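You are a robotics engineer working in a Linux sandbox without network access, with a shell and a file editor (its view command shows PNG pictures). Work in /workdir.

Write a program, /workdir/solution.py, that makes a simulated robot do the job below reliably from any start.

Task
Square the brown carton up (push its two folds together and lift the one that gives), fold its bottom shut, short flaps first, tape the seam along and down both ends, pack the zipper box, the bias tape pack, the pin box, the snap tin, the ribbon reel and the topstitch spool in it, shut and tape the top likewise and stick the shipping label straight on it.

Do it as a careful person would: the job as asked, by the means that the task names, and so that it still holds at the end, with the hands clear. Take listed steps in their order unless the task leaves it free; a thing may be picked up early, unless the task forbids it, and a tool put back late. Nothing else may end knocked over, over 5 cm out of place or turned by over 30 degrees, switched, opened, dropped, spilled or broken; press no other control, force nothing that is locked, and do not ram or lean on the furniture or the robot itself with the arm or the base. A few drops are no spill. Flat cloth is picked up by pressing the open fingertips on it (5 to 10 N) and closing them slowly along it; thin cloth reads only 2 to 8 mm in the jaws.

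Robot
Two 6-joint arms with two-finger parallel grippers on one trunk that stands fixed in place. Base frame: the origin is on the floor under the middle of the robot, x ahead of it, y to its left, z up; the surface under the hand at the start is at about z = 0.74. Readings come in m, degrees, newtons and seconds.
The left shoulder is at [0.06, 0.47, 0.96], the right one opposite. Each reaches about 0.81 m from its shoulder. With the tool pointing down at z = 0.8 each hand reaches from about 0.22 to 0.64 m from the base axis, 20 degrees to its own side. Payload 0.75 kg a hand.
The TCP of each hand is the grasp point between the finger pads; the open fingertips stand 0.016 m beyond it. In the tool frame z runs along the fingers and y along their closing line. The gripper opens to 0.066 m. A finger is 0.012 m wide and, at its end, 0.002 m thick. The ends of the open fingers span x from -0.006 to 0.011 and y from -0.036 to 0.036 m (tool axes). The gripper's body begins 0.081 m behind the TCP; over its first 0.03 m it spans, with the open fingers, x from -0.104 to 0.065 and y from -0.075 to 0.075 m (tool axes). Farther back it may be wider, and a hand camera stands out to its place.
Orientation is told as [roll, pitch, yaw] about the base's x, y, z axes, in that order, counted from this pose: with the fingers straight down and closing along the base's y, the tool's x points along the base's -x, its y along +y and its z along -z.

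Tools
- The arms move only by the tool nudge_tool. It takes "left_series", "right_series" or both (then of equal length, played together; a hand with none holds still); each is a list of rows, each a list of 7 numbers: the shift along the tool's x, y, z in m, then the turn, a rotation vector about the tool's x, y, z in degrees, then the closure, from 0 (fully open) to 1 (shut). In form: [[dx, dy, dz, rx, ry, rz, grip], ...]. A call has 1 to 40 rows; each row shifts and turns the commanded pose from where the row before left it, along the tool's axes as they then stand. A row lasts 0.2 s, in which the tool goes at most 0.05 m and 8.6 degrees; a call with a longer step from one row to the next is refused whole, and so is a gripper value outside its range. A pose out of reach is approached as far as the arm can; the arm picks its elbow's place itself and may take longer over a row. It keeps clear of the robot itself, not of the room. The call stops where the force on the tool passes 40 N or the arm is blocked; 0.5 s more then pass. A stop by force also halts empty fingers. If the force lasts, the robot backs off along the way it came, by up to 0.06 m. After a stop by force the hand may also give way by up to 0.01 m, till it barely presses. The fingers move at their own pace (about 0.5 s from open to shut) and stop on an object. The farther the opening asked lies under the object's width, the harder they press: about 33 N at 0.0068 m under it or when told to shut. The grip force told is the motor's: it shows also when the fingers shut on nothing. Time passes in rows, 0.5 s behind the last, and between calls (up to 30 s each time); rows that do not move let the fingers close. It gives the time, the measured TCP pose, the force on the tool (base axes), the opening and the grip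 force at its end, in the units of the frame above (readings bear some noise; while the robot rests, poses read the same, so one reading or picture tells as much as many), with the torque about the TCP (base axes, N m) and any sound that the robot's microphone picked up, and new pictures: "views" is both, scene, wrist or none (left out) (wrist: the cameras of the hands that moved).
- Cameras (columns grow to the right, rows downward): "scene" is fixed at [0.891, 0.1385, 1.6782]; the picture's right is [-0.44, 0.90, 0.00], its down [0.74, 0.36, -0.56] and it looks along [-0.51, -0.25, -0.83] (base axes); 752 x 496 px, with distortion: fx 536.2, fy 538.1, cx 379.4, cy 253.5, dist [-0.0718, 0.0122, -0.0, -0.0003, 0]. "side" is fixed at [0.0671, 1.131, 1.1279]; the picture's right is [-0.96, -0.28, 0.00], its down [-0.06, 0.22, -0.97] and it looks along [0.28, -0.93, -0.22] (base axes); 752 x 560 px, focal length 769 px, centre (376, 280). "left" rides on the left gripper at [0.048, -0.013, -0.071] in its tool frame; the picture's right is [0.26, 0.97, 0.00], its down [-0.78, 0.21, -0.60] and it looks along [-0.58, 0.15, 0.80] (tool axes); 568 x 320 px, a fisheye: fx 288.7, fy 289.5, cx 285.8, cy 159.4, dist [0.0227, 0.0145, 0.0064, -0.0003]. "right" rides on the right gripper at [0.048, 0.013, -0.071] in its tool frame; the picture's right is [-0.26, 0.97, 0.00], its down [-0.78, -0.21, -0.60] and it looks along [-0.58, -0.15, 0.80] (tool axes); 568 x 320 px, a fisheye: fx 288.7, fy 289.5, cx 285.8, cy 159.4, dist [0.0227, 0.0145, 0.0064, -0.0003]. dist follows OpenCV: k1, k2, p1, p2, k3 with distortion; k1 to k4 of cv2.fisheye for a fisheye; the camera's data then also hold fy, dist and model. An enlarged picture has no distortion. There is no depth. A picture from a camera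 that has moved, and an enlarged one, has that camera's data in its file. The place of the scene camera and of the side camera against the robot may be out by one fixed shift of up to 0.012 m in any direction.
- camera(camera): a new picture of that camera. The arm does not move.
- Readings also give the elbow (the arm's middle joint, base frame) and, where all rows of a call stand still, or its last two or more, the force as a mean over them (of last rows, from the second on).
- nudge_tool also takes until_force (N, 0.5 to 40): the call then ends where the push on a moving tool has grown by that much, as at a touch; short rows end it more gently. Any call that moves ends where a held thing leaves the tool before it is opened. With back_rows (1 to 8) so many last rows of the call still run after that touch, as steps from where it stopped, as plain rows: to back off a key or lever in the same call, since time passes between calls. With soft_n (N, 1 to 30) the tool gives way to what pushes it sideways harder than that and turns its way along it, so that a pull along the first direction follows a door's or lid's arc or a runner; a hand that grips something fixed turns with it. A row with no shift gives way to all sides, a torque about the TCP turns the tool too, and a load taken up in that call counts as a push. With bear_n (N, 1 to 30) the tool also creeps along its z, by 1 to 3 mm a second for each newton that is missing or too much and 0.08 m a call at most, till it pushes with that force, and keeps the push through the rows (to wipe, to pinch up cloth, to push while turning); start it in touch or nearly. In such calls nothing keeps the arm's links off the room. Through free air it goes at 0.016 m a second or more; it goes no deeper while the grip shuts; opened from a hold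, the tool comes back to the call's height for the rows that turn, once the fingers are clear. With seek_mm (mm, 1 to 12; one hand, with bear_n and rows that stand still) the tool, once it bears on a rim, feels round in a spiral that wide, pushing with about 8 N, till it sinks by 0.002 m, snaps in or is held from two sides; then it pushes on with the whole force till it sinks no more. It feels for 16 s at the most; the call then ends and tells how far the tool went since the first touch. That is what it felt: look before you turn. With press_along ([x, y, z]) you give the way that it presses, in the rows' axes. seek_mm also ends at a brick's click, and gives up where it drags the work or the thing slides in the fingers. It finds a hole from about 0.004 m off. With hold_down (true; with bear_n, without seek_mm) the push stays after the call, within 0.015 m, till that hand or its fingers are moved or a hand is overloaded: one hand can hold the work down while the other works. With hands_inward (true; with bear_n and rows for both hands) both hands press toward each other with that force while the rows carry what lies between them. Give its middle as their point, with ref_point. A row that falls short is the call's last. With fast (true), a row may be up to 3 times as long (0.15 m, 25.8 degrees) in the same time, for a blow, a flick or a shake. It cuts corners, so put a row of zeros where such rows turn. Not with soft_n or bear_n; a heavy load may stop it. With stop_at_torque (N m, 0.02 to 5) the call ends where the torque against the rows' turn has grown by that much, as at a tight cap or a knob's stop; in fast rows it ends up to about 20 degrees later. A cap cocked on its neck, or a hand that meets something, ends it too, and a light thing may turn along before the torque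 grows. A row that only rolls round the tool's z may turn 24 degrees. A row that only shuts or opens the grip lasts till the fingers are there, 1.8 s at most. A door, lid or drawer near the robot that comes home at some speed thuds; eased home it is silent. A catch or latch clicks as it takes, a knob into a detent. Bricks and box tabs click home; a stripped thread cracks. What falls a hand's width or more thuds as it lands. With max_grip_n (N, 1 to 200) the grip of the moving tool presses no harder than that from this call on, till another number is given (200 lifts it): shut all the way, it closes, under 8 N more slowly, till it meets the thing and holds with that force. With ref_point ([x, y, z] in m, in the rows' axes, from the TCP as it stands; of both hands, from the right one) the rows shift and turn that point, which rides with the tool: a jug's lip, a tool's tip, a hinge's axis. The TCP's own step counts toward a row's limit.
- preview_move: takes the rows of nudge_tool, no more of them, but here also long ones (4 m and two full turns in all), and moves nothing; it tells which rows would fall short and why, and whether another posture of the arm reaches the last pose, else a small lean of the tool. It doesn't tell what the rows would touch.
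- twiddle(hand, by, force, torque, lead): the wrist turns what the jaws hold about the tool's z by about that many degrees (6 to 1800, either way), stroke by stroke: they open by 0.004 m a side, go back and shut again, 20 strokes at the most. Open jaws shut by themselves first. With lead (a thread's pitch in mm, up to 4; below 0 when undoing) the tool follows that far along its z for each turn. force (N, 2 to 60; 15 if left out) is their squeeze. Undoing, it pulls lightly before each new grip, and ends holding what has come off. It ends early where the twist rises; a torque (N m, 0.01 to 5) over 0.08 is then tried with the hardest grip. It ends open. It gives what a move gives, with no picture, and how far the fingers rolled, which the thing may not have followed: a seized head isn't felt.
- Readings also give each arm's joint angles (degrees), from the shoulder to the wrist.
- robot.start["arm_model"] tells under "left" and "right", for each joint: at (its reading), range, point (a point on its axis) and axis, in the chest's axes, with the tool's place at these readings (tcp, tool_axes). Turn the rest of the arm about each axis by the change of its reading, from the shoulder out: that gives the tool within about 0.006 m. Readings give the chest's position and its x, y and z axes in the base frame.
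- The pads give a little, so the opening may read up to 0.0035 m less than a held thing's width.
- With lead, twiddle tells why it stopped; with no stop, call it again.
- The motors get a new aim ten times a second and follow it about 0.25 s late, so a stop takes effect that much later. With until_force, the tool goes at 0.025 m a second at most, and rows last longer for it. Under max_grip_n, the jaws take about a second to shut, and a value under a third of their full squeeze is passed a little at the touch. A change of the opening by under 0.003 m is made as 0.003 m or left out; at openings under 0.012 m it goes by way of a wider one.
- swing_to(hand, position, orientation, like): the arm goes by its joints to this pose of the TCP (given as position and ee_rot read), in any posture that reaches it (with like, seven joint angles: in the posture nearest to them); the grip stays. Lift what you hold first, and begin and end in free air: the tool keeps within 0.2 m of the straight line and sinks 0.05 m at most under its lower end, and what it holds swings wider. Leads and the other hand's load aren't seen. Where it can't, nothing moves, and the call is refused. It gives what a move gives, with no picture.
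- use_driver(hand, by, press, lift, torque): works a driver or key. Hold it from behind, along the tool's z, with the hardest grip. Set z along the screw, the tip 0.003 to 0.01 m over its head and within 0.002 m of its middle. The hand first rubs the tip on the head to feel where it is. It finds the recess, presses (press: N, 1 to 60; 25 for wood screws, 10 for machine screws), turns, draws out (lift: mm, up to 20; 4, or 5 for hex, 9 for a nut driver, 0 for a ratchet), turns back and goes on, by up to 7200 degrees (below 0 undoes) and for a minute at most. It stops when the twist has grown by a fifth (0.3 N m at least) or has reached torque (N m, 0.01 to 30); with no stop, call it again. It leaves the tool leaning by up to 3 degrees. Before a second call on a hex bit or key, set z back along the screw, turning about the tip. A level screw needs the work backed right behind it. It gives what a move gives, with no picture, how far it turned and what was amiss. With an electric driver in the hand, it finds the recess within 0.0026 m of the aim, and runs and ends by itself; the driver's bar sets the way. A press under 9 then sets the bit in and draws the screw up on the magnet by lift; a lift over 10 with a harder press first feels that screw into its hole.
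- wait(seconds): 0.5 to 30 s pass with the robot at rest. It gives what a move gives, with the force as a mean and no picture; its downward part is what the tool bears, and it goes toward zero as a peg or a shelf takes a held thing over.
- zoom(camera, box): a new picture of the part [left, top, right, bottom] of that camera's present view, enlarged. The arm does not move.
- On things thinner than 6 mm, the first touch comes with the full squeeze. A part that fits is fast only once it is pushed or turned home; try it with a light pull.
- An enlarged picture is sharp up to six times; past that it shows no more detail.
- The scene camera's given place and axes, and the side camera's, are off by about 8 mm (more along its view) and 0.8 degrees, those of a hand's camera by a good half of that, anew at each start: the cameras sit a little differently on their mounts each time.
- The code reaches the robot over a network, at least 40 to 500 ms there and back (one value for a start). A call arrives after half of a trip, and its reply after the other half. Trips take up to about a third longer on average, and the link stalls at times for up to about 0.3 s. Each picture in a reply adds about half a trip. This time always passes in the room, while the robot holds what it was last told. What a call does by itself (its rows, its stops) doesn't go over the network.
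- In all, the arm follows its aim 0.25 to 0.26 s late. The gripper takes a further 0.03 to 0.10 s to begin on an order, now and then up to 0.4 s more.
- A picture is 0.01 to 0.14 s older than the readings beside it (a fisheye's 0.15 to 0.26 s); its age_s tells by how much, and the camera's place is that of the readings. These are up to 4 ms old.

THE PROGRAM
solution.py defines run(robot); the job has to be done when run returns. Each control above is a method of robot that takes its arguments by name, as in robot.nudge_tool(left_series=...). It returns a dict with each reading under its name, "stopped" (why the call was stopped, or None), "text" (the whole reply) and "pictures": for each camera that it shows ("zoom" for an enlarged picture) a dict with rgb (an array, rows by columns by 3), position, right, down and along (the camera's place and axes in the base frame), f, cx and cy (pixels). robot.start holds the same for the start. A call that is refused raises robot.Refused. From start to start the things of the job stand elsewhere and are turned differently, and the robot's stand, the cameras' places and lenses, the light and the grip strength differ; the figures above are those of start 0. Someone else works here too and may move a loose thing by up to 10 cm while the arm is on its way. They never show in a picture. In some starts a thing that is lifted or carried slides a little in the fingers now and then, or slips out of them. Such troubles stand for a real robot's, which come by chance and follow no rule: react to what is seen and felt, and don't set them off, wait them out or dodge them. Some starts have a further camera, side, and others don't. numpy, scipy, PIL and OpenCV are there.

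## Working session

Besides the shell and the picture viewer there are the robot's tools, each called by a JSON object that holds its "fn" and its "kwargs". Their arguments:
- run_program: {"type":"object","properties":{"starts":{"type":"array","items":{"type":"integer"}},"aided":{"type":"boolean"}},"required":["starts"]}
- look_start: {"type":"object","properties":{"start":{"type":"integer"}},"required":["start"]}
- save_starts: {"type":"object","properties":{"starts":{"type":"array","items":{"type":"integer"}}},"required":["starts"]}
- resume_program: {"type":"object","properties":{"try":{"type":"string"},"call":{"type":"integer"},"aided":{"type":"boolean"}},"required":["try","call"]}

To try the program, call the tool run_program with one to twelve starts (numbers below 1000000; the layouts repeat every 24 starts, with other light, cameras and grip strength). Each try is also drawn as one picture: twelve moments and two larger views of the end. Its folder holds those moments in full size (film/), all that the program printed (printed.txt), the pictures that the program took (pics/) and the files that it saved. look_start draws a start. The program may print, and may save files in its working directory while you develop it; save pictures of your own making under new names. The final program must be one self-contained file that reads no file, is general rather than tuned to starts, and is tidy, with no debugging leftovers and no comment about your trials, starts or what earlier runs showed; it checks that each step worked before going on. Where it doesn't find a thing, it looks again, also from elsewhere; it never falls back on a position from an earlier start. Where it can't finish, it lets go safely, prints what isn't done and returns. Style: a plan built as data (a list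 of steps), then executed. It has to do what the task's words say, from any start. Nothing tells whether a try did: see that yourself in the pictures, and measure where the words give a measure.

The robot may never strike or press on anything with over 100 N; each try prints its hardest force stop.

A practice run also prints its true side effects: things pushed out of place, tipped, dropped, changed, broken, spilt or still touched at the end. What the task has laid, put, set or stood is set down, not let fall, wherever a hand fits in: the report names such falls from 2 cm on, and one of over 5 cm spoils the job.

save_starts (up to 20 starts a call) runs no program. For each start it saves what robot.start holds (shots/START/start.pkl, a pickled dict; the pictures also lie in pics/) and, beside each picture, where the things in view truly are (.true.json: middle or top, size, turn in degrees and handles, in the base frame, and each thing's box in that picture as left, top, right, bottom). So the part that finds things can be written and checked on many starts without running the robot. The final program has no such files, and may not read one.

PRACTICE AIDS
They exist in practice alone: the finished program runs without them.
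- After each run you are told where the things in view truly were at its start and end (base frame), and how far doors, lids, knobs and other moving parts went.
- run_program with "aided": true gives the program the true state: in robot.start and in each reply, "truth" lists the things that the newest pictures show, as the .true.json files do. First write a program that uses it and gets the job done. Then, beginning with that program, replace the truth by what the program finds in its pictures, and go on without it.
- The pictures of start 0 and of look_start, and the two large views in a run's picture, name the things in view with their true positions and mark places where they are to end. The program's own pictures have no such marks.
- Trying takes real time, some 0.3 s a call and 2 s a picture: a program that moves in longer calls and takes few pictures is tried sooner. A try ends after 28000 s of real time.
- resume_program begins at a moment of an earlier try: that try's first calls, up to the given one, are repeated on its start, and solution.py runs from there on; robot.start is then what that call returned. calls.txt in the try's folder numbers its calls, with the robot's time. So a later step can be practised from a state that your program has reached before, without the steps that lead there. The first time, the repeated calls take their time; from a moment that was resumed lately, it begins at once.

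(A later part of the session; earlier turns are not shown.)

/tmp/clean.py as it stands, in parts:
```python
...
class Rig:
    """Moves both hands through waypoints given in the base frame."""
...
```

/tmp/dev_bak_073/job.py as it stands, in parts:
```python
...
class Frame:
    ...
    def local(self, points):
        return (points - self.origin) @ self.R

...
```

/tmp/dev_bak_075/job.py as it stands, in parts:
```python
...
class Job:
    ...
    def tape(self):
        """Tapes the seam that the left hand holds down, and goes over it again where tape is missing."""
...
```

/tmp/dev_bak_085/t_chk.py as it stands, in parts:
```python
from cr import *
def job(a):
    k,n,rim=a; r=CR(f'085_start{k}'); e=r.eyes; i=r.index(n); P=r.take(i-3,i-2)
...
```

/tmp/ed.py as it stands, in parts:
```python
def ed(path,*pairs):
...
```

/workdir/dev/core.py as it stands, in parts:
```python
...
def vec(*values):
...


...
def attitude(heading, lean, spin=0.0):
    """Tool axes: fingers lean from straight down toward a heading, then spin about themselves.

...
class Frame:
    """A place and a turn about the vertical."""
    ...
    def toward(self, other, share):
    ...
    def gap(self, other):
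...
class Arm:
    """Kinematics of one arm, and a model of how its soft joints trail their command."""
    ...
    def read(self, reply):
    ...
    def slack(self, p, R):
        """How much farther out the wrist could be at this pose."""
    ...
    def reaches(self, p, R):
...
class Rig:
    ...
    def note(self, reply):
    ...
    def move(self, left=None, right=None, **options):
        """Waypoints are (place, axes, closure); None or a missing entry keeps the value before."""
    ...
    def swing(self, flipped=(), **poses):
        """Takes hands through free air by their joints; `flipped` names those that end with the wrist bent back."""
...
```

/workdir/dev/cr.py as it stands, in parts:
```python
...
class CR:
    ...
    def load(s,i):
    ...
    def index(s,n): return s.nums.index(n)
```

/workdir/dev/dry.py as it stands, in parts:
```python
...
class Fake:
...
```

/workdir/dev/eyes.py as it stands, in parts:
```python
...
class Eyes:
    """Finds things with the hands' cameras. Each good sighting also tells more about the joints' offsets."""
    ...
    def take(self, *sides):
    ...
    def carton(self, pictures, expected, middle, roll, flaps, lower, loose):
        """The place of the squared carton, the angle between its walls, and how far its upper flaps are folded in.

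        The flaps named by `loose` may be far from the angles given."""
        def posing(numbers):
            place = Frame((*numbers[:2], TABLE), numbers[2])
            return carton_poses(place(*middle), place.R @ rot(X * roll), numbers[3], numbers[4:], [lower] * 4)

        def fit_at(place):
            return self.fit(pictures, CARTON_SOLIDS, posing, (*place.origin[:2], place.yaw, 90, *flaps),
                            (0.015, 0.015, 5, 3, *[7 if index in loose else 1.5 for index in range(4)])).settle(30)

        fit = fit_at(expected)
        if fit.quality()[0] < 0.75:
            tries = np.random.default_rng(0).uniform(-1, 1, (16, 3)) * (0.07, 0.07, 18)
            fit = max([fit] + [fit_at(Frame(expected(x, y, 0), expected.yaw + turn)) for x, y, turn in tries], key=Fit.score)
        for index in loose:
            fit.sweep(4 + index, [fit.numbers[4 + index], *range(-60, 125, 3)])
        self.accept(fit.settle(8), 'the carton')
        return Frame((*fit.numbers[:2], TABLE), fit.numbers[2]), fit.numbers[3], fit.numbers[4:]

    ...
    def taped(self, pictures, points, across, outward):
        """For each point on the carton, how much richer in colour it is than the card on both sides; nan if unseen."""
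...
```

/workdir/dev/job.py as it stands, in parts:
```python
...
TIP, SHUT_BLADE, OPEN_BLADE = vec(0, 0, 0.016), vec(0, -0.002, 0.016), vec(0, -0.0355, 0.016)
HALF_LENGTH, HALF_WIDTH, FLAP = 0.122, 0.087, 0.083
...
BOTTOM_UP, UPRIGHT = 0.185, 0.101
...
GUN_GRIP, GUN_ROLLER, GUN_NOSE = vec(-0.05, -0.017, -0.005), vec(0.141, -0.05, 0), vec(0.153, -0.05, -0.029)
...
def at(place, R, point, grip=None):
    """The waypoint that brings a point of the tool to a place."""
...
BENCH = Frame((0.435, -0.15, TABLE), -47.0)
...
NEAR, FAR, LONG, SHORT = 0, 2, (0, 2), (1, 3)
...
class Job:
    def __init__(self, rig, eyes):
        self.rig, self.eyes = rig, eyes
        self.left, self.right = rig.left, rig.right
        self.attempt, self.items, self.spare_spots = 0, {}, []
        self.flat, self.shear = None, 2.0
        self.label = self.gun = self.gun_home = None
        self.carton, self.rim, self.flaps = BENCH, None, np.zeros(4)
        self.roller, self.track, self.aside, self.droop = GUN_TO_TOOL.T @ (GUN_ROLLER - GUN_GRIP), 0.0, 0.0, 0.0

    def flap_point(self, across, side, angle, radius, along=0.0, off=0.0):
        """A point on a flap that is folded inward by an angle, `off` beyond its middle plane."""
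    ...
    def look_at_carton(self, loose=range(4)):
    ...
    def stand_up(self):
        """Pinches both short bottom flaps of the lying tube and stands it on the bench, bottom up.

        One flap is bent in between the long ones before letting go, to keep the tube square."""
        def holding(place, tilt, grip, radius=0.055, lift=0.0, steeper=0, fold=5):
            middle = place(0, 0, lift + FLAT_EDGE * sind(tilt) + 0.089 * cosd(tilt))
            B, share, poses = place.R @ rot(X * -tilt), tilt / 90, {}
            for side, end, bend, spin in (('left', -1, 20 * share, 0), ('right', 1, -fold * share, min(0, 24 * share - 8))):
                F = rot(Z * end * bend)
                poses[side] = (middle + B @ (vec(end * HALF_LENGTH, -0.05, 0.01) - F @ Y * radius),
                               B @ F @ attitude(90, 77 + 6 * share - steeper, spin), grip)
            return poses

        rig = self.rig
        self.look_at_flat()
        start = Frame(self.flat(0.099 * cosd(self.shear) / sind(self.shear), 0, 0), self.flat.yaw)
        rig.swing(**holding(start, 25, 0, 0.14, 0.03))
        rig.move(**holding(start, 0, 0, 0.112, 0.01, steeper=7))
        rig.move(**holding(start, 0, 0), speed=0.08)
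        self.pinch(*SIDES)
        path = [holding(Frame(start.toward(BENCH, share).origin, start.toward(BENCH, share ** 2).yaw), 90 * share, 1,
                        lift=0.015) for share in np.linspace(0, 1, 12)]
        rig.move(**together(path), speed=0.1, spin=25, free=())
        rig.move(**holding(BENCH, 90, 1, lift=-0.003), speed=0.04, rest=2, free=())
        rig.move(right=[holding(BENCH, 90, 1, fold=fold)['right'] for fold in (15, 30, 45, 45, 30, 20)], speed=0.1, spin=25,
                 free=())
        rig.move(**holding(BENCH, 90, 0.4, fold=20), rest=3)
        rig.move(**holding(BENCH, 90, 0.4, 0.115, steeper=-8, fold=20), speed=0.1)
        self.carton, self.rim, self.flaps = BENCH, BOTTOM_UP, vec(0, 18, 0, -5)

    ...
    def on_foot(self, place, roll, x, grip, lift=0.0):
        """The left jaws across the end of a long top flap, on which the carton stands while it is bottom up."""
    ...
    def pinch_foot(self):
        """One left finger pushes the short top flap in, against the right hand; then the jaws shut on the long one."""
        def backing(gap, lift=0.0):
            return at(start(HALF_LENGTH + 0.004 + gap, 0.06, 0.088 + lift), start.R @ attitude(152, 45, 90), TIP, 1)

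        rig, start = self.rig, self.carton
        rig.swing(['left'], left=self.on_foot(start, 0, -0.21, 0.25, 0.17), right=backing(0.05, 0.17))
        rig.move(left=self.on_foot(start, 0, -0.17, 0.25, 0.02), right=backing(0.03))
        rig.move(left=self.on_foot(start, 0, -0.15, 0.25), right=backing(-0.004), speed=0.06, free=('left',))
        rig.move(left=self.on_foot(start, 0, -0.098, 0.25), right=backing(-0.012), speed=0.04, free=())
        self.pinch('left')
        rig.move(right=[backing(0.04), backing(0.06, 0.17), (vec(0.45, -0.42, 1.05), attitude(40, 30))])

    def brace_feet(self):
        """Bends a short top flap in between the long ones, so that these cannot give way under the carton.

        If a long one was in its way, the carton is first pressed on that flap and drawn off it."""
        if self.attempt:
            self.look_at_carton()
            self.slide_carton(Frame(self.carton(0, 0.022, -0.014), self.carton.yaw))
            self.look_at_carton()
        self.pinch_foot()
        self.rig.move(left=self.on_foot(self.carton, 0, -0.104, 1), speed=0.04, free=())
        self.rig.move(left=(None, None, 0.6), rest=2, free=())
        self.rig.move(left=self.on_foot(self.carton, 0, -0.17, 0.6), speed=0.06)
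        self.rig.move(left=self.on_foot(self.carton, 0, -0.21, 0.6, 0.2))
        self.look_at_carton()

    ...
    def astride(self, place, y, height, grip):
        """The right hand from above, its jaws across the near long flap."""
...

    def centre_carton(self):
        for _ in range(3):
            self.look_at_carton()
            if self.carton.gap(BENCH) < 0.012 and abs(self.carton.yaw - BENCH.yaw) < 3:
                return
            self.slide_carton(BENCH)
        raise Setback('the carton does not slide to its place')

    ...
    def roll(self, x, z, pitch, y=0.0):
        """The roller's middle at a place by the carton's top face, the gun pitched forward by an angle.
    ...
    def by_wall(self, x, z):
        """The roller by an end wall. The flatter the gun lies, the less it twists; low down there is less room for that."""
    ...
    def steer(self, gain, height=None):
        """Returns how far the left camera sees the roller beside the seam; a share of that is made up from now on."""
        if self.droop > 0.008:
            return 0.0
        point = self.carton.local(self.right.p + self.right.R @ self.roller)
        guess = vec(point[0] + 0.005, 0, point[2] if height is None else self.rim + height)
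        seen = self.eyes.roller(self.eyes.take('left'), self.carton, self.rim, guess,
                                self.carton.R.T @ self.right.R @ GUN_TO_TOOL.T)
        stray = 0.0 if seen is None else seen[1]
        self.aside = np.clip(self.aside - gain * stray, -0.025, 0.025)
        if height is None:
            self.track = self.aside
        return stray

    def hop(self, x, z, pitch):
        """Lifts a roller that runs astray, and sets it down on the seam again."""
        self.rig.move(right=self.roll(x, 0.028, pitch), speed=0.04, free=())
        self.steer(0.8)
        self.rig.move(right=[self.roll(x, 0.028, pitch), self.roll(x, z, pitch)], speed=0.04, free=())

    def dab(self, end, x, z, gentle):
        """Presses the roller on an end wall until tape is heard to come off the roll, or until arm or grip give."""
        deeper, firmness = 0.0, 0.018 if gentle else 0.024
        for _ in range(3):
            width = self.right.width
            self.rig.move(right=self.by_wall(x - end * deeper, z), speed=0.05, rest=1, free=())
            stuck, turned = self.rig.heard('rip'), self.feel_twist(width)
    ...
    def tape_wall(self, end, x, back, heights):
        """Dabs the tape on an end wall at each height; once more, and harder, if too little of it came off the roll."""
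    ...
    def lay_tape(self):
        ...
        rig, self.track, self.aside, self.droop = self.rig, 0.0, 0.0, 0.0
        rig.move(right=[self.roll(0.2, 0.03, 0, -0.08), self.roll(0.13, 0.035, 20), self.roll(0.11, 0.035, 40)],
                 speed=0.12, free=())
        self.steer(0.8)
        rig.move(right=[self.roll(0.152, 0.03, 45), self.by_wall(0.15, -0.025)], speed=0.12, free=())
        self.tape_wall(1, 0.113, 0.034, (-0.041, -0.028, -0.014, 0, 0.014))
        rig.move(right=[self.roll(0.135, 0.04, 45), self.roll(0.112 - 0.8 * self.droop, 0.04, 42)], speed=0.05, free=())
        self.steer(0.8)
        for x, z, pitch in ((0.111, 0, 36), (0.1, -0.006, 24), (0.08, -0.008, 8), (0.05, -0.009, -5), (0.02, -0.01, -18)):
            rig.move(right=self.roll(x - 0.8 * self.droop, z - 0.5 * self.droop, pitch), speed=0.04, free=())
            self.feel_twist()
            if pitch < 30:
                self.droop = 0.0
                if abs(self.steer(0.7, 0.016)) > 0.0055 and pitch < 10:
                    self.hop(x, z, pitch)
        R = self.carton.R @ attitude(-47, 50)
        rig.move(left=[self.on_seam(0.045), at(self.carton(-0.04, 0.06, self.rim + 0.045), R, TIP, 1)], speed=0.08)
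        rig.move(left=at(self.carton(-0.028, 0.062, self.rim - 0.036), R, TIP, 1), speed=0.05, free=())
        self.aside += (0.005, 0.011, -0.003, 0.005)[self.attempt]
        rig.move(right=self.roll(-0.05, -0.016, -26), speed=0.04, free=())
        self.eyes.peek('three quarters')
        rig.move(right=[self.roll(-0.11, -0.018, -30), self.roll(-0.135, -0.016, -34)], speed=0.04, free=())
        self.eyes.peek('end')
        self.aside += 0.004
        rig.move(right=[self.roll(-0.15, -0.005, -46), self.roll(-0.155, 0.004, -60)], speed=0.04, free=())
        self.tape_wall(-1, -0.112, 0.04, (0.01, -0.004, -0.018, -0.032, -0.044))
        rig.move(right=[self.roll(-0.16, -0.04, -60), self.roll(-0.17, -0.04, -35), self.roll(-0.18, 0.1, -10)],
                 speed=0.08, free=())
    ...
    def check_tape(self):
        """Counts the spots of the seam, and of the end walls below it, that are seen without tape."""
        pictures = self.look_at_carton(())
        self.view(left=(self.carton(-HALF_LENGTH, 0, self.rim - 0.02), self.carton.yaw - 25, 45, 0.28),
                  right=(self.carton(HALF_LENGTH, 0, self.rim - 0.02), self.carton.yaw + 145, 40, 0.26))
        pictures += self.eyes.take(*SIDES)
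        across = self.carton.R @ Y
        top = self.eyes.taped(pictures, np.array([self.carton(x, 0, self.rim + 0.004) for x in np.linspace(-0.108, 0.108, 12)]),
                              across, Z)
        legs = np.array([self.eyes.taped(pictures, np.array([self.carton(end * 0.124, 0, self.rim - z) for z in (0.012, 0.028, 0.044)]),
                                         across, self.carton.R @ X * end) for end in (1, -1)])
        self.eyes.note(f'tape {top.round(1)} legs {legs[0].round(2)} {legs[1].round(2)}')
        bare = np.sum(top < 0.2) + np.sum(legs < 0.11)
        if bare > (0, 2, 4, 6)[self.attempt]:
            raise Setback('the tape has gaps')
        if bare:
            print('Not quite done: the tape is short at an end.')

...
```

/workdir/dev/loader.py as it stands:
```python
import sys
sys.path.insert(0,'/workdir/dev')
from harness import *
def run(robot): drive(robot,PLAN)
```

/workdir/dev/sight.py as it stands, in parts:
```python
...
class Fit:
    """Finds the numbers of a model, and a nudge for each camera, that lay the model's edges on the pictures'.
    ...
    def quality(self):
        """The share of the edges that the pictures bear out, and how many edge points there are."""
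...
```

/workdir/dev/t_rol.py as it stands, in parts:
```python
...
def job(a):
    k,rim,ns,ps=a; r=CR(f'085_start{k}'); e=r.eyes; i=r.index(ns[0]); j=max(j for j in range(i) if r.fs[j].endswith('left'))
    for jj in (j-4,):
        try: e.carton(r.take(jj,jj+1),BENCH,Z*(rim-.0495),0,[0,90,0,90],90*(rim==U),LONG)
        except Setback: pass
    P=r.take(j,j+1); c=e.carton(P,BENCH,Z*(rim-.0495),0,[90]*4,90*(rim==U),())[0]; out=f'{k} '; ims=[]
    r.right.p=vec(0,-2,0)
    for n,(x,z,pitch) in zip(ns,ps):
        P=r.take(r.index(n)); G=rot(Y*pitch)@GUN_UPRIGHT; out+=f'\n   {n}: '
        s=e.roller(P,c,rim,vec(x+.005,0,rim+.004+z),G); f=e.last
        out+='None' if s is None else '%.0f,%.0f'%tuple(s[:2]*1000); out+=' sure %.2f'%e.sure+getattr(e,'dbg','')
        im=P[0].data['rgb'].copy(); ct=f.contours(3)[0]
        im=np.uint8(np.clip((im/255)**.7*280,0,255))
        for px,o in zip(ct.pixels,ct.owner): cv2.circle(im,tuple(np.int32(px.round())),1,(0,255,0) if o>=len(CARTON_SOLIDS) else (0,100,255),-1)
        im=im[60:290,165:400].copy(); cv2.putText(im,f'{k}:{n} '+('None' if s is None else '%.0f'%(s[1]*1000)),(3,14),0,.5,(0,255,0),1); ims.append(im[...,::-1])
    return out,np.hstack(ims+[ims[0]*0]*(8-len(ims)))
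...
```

```bash
cd /workdir/dev; export OMP_NUM_THREADS=1 OPENBLAS_NUM_THREADS=1; sed -n 176,192p core.py; time python3 t_chk.py; python3 - <<'E'
from job import *
import pickle
S=pickle.load(open('/workdir/shots/0/start.pkl','rb'))
a=Arm('right'); a.read(S)
for dx,dy,dyaw in ((0,0,0),(.015,0,3),(.03,0,5),(.03,0.01,14),(.05,0,10)):
    st=Frame(BENCH(dx,dy,0),BENCH.yaw+dyaw)
    print(dx,dyaw,[[round(a.slack(*at(st(HALF_LENGTH+.004+g,y,.088+l),st.R@attitude(152,45,90),TIP)[:2]),3) for g,l in ((.06,.17),(.04,0),(-.012,0))] for y in (.06,.03,0)],
      [a.reaches(st(.02,0,rim+h),st.R@attitude(90,0,90)) for rim in (BOTTOM_UP,UPRIGHT) for h in (.08,0)])
E
```

```text
    def solve(self, p, R, near=None):
        """Joint angles for a pose; one just out of reach is drawn toward the shoulder."""
        inward = unit(self.shoulder - p + HAND * R[:, 2])
        for self.short in np.arange(0, 0.09, 0.002):
            q = self.joints(p + inward * self.short, R, near)
            if q is not None and q[1] < JOINT_MAX[1] and (near is None or ((q > JOINT_MIN) & (q < JOINT_MAX)).all()):
                return q
        raise Setback(f'the {self.side} arm does not reach {np.round(p, 3)}')

    def command(self, p, R):
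        """The pose to ask for, so that the arm comes to the one given."""
        q = self.solve(p, R, self.goal_q)
        self.way = np.clip(self.way + (q - self.goal_q) / 0.15, -1, 1)
        self.goal, self.goal_q = (p, R), q
        return self.chain(q - self.lag(q, self.way))[:2]


25:366 at 26,-3,6 top -0.01 far [ 0.38  0.39  0.36  0.38  0.36  0.36  0.36  0.04 -0.  ] near [ 0.09  0.01  0.02  0.05  0.01  0.02  0.   -0.02  0.01]
25:469 at 53,-5,10 top 0.93 far [0.15 0.17 0.16 0.18 0.16 0.13 0.06 0.01 0.  ] near [0.9  0.52 0.62 0.47 0.45 0.42 0.38 0.28 0.04]
25:876 at 22,4,6 top -0.01 far [0.28 0.27 0.27 0.27 0.25 0.26 0.28 0.25 0.21] near [ 0.28  0.01 -0.03  0.    0.03  0.12  0.26  0.26  0.23]
25:975 at 39,6,8 top 0.89 far [0.29 0.25 0.25 0.26 0.24 0.26 0.26 0.25 0.2 ] near [0.39 0.16 0.24 0.22 0.18 0.21 0.19 0.21 0.27]
30:373 at 35,6,10 top 0.92 far [0.44 0.29 0.23 0.22 0.17 0.15 0.12 0.02 0.01] near [0.82 0.74 0.67 0.68 0.49 0.03 0.   0.02 0.01]
34:397 at 39,-0,6 top 0.92 far [ 0.08  0.05  0.1   0.16  0.08  0.11  0.03 -0.   -0.06] near [0.8  0.59 0.53 0.52 0.49 0.46 0.43 0.11 0.01]
31:362 at 36,-4,5 top 0.95 far [ 0.35  0.31  0.34  0.32  0.33  0.31  0.13  0.02 -0.  ] near [1.   0.81 0.8  0.78 0.52 0.01 0.   0.01 0.  ]
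31:475 at 4,-5,6 top 0.95 far [ 0.37  0.32  0.35  0.36  0.32  0.29  0.2  -0.02  0.02] near [ 1.02  0.99  0.96  0.94  0.14 -0.   -0.01 -0.01 -0.01]
31:858 at 24,-0,3 top -0.01 far [0.29 0.29 0.25 0.22 0.24 0.3  0.26 0.28 0.23] near [ 0.02 -0.    0.    0.01  0.   -0.   -0.01  0.07  0.4 ]
33:425 at 34,-10,7 top 0.92 far [ 0.25  0.17  0.15  0.13  0.11  0.09  0.07  0.01 -0.  ] near [0.97 0.72 0.64 0.62 0.62 0.58 0.49 0.22 0.  ]
33:799 at 22,1,4 top 0.88 far [0.32 0.27 0.27 0.26 0.27 0.32 0.29 0.29 0.23] near [0.33 0.34 0.33 0.29 0.31 0.28 0.25 0.26 0.29]
24:342 at 9,-12,2 top 0.93 far [ 0.36  0.34  0.33  0.32  0.28  0.29  0.23 -0.01 -0.02] near [ 0.97  0.85  0.82  0.79  0.75  0.73  0.68  0.28 -0.  ]
26:364 at 32,-7,4 top 0.91 far [0.31 0.28 0.28 0.24 0.28 0.28 0.   0.01 0.  ] near [0.81 0.79 0.71 0.67 0.65 0.66 0.58 0.25 0.01]
27:307 at 17,-25,4 top 0.90 far [0.48 0.23 0.21 0.21 0.21 0.24 0.22 0.08 0.02] near [1.23 1.15 1.07 1.06 1.11 1.08 1.13 0.47 0.01]
27:692 at 3,26,6 top 0.93 far [0.48 0.25 0.23 0.22 0.22 0.26 0.25 0.26 0.21] near [0.69 0.61 0.6  0.54 0.48 0.46 0.38 0.37 0.38]
29:383 at 39,-10,6 top 0.91 far [ 0.35  0.1   0.1   0.13  0.12  0.15  0.14  0.04 -0.04] near [0.95 0.88 0.85 0.79 0.81 0.78 0.78 0.24 0.01]
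29:740 at 23,10,5 top 0.90 far [0.31 0.3  0.28 0.3  0.26 0.31 0.38 0.31 0.27] near [0.59 0.59 0.6  0.58 0.54 0.55 0.5  0.49 0.47]
35:349 at 13,-8,1 top 0.90 far [ 0.29  0.31  0.31  0.27  0.31  0.28  0.04 -0.02 -0.01] near [1.   0.88 0.87 0.79 0.8  0.77 0.76 0.52 0.01]
35:706 at 17,-4,1 top 0.89 far [0.28 0.25 0.25 0.27 0.27 0.31 0.28 0.27 0.23] near [0.6  0.56 0.53 0.52 0.49 0.47 0.45 0.44 0.42]
0 0 [[np.float64(-0.027), np.float64(0.014), np.float64(0.041)], [np.float64(-0.004), np.float64(0.038), np.float64(0.067)], [np.float64(0.018), np.float64(0.062), np.float64(0.092)]] [np.True_, np.True_, np.True_, np.True_]
0.015 3 [[np.float64(-0.049), np.float64(-0.008), np.float64(0.022)], [np.float64(-0.027), np.float64(0.016), np.float64(0.047)], [np.float64(-0.005), np.float64(0.039), np.float64(0.071)]] [np.True_, np.True_, np.True_, np.True_]
0.03 5 [[np.float64(-0.066), np.float64(-0.025), np.float64(0.007)], [np.float64(-0.044), np.float64(-0.002), np.float64(0.031)], [np.float64(-0.024), np.float64(0.02), np.float64(0.054)]] [np.True_, np.True_, np.True_, np.True_]
0.03 14 [[np.float64(-0.11), np.float64(-0.069), np.float64(-0.033)], [np.float64(-0.09), np.float64(-0.049), np.float64(-0.011)], [np.float64(-0.072), np.float64(-0.029), np.float64(0.01)]] [np.True_, np.True_, np.True_, np.True_]
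0.05 10 [[np.float64(-0.097), np.float64(-0.056), np.float64(-0.021)], [np.float64(-0.077), np.float64(-0.035), np.float64(0.001)], [np.float64(-0.059), np.float64(-0.015), np.float64(0.023)]] [np.True_, np.True_, np.True_, np.True_]
real	0m7.466s
user	0m12.537s
sys	0m0.342s
```

```bash
cd /workdir/dev; diff -rq /tmp/dev_bak_085 . | grep -v pycache; cat ed.py; grep -n "far_taped\|draw_back" job.py
```

```text
Files /tmp/dev_bak_085/eyes.py and ./eyes.py differ
Files /tmp/dev_bak_085/sight.py and ./sight.py differ
def ed(path,*pairs):
    s=open(path).read()
    for a,b in zip(pairs[::2],pairs[1::2]):
        if isinstance(a,tuple):
            i=s.index(a[0]); k=s.index(a[1],i); s=s[:i]+b+s[k:]
        else:
            assert a in s,a
            s=s.replace(a,b)
    open(path,'w').write(s)
```

```bash
cd /workdir/dev; export OMP_NUM_THREADS=1 OPENBLAS_NUM_THREADS=1; python3 - <<'E'
from ed import ed
ed('job.py',
"""GUN_ROLLER - GUN_GRIP), 0.0, 0.0, 0.0
""","""GUN_ROLLER - GUN_GRIP), 0.0, 0.0, 0.0
        self.far_taped = False
""",
("        def backing(gap, lift=0.0):","        rig.swing(['left'], left=self.on_foot(start, 0, -0.21"),
"""        def backing(gap, lift=0.0):
            return at(start(HALF_LENGTH + 0.004 + gap, beside, 0.088 + lift), start.R @ attitude(152, 45, 90), TIP, 1)

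        rig, start = self.rig, self.carton
        for beside in np.linspace(0.06, -0.04, 11):
            if self.right.slack(*backing(0.06, 0.17)[:2]) > -0.04:
                break
""",
"""        if self.attempt:
            self.look_at_carton()
        if self.flaps[NEAR] < 20:""","""        if self.attempt:
            self.draw_back(range(4))
        if self.flaps[NEAR] < 20:""",
"""        rig = self.rig
        self.look_at_carton(())
        self.pinch_foot()
        rig.move(left=[self.on_foot(self.carton.toward""","""        rig = self.rig
        self.draw_back(())
        self.pinch_foot()
        rig.move(left=[self.on_foot(self.carton.toward""",
"""    def centre_carton(self):""",
'''    def draw_back(self, loose):
        """Looks at the carton. If taping has pushed it away, the open fingertips drag it back by its shut flaps."""
        self.look_at_carton(loose)
        rig, start = self.rig, self.carton
        if start.gap(BENCH) > 0.022 and self.flaps[list(LONG)].min() > 78:
            rig.swing(right=self.astride(start, 0, 0.1, 0))
            rig.move(right=self.astride(start, 0, 0.04, 0))
            rig.move(right=[self.astride(start.toward(BENCH, share), 0, -0.004, 0) for share in (0, 1.3, 1)],
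                     speed=0.04, spin=15, free=())
            rig.move(right=self.astride(BENCH, 0, 0.1, 0), speed=0.1)
            self.carton = start.toward(BENCH, 0.7)
            self.look_at_carton(loose)

    def centre_carton(self):''',
"""        self.aside = np.clip(self.aside - gain * stray, -0.025, 0.025)
        if height is None:
            self.track = self.aside
""","""        self.aside = np.clip(self.aside - gain * stray, -0.04, 0.04)
""",
("""        self.steer(0.8)
        rig.move(right=[self.roll(0.152, 0.03, 45)""","        for x, z, pitch in ((0.111"),
"""        self.steer(0.8)
        self.track = self.aside
        self.far_taped &= self.attempt > 0
        if not (self.far_taped and self.carton.gap(BENCH) > 0.02):
            rig.move(right=[self.roll(0.152, 0.03, 45), self.by_wall(0.15, -0.025)], speed=0.12, free=())
            self.tape_wall(1, 0.113, 0.034, (-0.041, -0.028, -0.014, 0, 0.014))
            rig.move(right=[self.roll(0.135, 0.04, 45), self.roll(0.112 - 0.8 * self.droop, 0.04, 42)], speed=0.05, free=())
            self.steer(0.8)
""",
"""        self.aside += (0.005, 0.011, -0.003, 0.005)[self.attempt]
""","""        drift = (0.005, 0.011, -0.003, 0.005)[self.attempt]
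        self.aside, self.track = self.aside + drift, self.track + drift
""",
("        legs = np.array([self.eyes.taped(","        if bare > (0, 2, 4, 6)"),
"""        legs = [self.eyes.taped(pictures, self.carton(end * 0.124, 0, self.rim) - np.outer((0.012, 0.02, 0.028, 0.036), Z),
                                across, self.carton.R @ X * end) for end in (1, -1)]
        self.eyes.note(f'tape {top.round(1)} legs {legs[0].round(2)} {legs[1].round(2)}')
        self.far_taped, near_taped = (bool(np.nansum(np.minimum(leg, 0.1) - 0.05) >= 0) for leg in legs)
        bare = np.sum(top < 0.2) + 3 * (2 - self.far_taped - near_taped)
""",
'''"""Counts the spots of the seam, and of the end walls below it, that are seen without tape."""''',
'''"""Looks for spots of the seam without tape, and for end walls down which too little of it runs."""''',
"the tape is short at an end.","the tape has a gap or is short at an end.",
)
ed('eyes.py',
("        if fit.quality()[0] < 0.75:\n            tries","        for index in loose:"),
"""        for enough, count, spread in ((0.75, 16, (0.07, 0.07, 18)), (0.65, 80, (0.1, 0.1, 50))):
            if fit.quality()[0] < enough:
                tries = np.random.default_rng(0).uniform(-1, 1, (count, 3)) * spread
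                fit = max([fit] + [fit_at(Frame(expected(x, y, 0), expected.yaw + turn)) for x, y, turn in tries],
                          key=Fit.score)
""")
E
sed -n 48,65p core.py
cat > t_26.py <<'E'
from cr import *
import time
r=CR('085_start26'); e=r.eyes; n=len(r.fs)
for i in (n-2,):
    P=r.take(i,i+1); t=time.time()
    try:
        c,sh,fl=e.carton(P,BENCH,Z*(UPRIGHT-.0495),0,vec(0,0,0,10),90,range(4)); print(c.origin,c.yaw,sh,fl)
    except Exception as x: print(x)
    print(e.last.quality(),time.time()-t)
E
python3 t_26.py; grep -i "carton" /workdir/runs/085_start26/*.txt | grep -v Setback | cut -c1-200 | tail -3
```

```text
class Frame:
    """A place and a turn about the vertical."""

    def __init__(self, origin, yaw):
        self.origin, self.yaw, self.R = np.array(origin, float), yaw, rot(Z * yaw)

    def __call__(self, x, y, z):
        return self.origin + self.R @ vec(x, y, z)

    def local(self, points):
        return (points - self.origin) @ self.R

    def toward(self, other, share):
        return Frame(self.origin + (other.origin - self.origin) * share, self.yaw + (other.yaw - self.yaw) * share)

    def gap(self, other):
        return np.linalg.norm((other.origin - self.origin)[:2])

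[ 0.43 -0.27  0.74] -85.83016143796706 92.16089052301237 [-1.54  1.68  1.88 17.44]
(np.float64(0.8561665387117562), np.float64(338.20000000000005)) 18.515462160110474
/workdir/runs/085_start26/printed.txt:Not done: centre carton, spread long flaps, pack pin box, pack snap tin, pack ribbon reel, pack bias tape pack, pack zipper box, pack topstitch spool, fold short 
```

```bash
cd /workdir; export OMP_NUM_THREADS=1 OPENBLAS_NUM_THREADS=1; cp dev/loader.py solution.py; python3 dev/dry.py 13 2>&1 | tail -15; python3 dev/build.py; python3 dev/lint.py; cat dev/dry.py | head -60
```

```text
== fold_short_flaps [] call 459 t=992
== crease_short_flaps [] call 465 t=1019
== fold_long_flaps [] call 477 t=1044
   near [705, 692] hands=17@8/10 l.cube/box=-2@9/10
   near [705, 693] hands=17@0/3
   near [1061, 713] l.cube/box=3@0/8
== take_gun [] call 493 t=1080
== lay_tape [] call 502 t=1110
   near [1061, 973] hands=4@3/11
== return_gun [] call 617 t=1287
== check_tape [] call 624 t=1317
== stick_label [] call 626 t=1326
== check_label [] call 645 t=1378
== end call 647
dry ok, t=1388
2015 lines; longest 132
undefined sizes top
undefined size top
undefined xs top
undefined ys top
undefined z top
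undefined x top
undefined y top
undefined name top
unused globals ['run']
self attrs never set set()
never loaded {'__init__', '__call__', 'run'}
[]
long [(588, 132), (1269, 131)]
"""dry run: python3 dev/dry.py START  (ideal arms, no contacts but a crude table)"""
import sys,json,pickle,importlib.util,os
sys.path.insert(0,'/workdir/dev')
from core import *
import lib,dbg,geom
from scipy.spatial import cKDTree
class Fake:
    class Refused(Exception): pass
    def __init__(s,k):
        s.start=pickle.load(open(f'/workdir/shots/{k}/start.pkl','rb')); T={}
        for c in ('left','right','side','scene'):
            f=f'/workdir/shots/{k}/pics/000_{c}.true.json'
            if os.path.exists(f): T.update({t['name']:t for t in json.load(open(f))['things']})
        s.start['truth']=list(T.values()); s.A={h:Arm(h) for h in SIDES}; s.t=0; s.minq5=99
        for a in s.A.values(): a.read(s.start); a.rebase()
    def adopt(s,b):
        import copy; s.A=copy.deepcopy(b.arms)
    def reply(s):
        r=dict(s.start,text='',stopped=None,t=s.t)
        for h,a in s.A.items():
            r[h+'_position']=a.p; r[h+'_ee_rot']=lib.R2rpy(a.R); r[h+'_joint angles']=np.insert(a.q,2,0); r[h+'_width']=max(.02*(a.grip>.9),.066*(1-a.grip))
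        return r
    def nudge_tool(s,**k):
        n=max(len(k.get(h+'_series',[])) for h in SIDES); worst={}; s.n=getattr(s,'n',0)+1
        for i in range(n):
            for h,a in s.A.items():
                if h+'_series' not in k: continue
                row=k[h+'_series'][i]
                assert np.linalg.norm(row[:3])<=.05 and np.linalg.norm(row[3:6])<=8.6
                a.aim=(a.aim[0]+a.aim[1]@row[:3],a.aim[1]@rot(row[3:6])); a.grip=row[6]
                qc=a.joints(*a.aim,a.q)
                if qc is None: continue
                lo=qc+a.lag(a.q,np.ones(6)); hi=qc+a.lag(a.q,-np.ones(6)); q=np.clip(a.q,lo,hi)
                if np.abs(q-a.q).max()>32: print('   DRY: fast joints',h,np.round(a.q),np.round(q))
                a.q=q; a.p,a.R=a.chain(q)[:2]
            C={h:geom.cloud(a,a.q,.066*(1-a.grip)) for h,a in s.A.items()}
            for h in SIDES:
                if h+'_series' not in k: continue
                for part,P in C[h].items():
                    for name,box in {**geom.BASE,**geom.OBST}.items():
                        d=geom.sdf(P,*box).min()-geom.RAD.get(part,0); key=f'{h[0]}.{part}/{name}'
                        if d<(-1 if name[:3] in('box','tab') and part in('tip','finger','pay') else 0 if part in('tip','finger') else .005): worst[key]=min(worst.get(key,(9,)),(d,i))
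            d=cKDTree(np.vstack(list(C['left'].values()))).query(np.vstack(list(C['right'].values())))[0].min()
            if d<.02: worst['hands']=min(worst.get('hands',(9,)),(d,i))
        if worst:
            import traceback; ln=[f.lineno for f in traceback.extract_stack() if f.filename.endswith(('solution.py','job.py'))]
            print('   near',ln[-2:],' '.join(f'{k}={d*1000:.0f}@{i}/{n}' for k,(d,i) in worst.items()))
        s.t+=.2*n+.7
        return s.reply()
    def wait(s,seconds): s.t+=seconds; return s.reply()
    def camera(s,camera): return dict(pictures=s.start['pictures'],truth=s.start['truth'])
    def zoom(s,camera,box): return dict(pictures={'zoom':s.start['pictures'][camera]},truth=s.start['truth'])
if __name__=='__main__':
    f=Fake(int(sys.argv[1])); dbg.Dbg.save=lambda s,n:None; dbg.Dbg.say=lambda s:None
    oc=Arm.solve; seen=set()
    def command(a,*x):
        r=oc(a,*x)
        if a.short>.001:
            import traceback; ln=tuple(f.lineno for f in traceback.extract_stack() if f.filename.endswith('job.py'))
            if (ln,a.short//.008) not in seen: seen.add((ln,a.short//.008)); print('   short',ln,a.side,'%.0f'%(a.short*1000))
```

```bash
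cd /workdir/dev; export OMP_NUM_THREADS=1 OPENBLAS_NUM_THREADS=1; cat > t_db.py <<'E'
from dry import *
from job import *
f=Fake(13); rig=Rig(f); e=Eyes(rig); e.note=lambda s:None; e.peek=lambda *a:None; j=Job(rig,e)
for rim in (BOTTOM_UP,UPRIGHT):
    j.rim=rim; j.flaps=np.full(4,90.); j.carton=Frame(BENCH(.04,.01,0),-35); j.see_carton=lambda *a:[]
    j.draw_back(()); print(BENCH.local(j.carton.origin),j.carton.yaw,f.t)
j.rim=BOTTOM_UP; j.carton=Frame(BENCH(.03,.01,0),-33); j.pinch=lambda *a:None; j.pinch_foot(); print('foot ok')
from cr import CR
for k,n,rim in ((30,373,BOTTOM_UP),(34,397,BOTTOM_UP),(25,366,BOTTOM_UP),(33,799,UPRIGHT)):
    r=CR(f'085_start{k}'); i=r.index(n); j.eyes=r.eyes; j.eyes.note=print; j.rim=rim; j.view=lambda **k:None
    P=r.take(i-3,i-2); j.carton=r.eyes.carton(P,Frame(BENCH(.02,0,0),-44),Z*(rim-.0495),0,[90]*4,90*(rim==UPRIGHT),())[0]
    j.look_at_carton=lambda l:P; r.load(i-1); r.load(i)
    try: j.check_tape(); print(k,'ok',j.far_taped)
    except Setback as s: print(k,s,j.far_taped)
E
python3 t_db.py 2>&1 | tail -30; cd ..; python3 dev/build.py; rm -rf /tmp/dev_bak_086; cp -r dev /tmp/dev_bak_086
```

```text
[0.012 0.003 0.   ] -43.4 21.799999999999997
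[0.012 0.003 0.   ] -43.4 40.6
foot ok
tape [0.9 0.9 0.9 1.  1.  1.  1.  1.  1.  1.  1.  1. ] legs [0.29 0.23 0.22 0.17] [0.74 0.67 0.68 0.49]
30 ok True
tape [0.9 0.9 1.  0.9 1.  1.  1.  1.  0.9 0.9 0.9 1.1] legs [0.05 0.1  0.16 0.08] [0.59 0.53 0.52 0.49]
34 ok True
tape [ 0.  -0.  -0.  -0.   0.1  1.   1.   0.9  1.   0.9  0.9  1. ] legs [0.39 0.36 0.38 0.36] [0.01 0.02 0.05 0.01]
25 the tape has gaps True
tape [0.9 0.9 0.9 0.9 0.9 0.9 0.9 0.9 0.9 0.9 0.9 1. ] legs [0.27 0.27 0.26 0.27] [0.34 0.33 0.29 0.31]
33 ok True
2015 lines; longest 132
```

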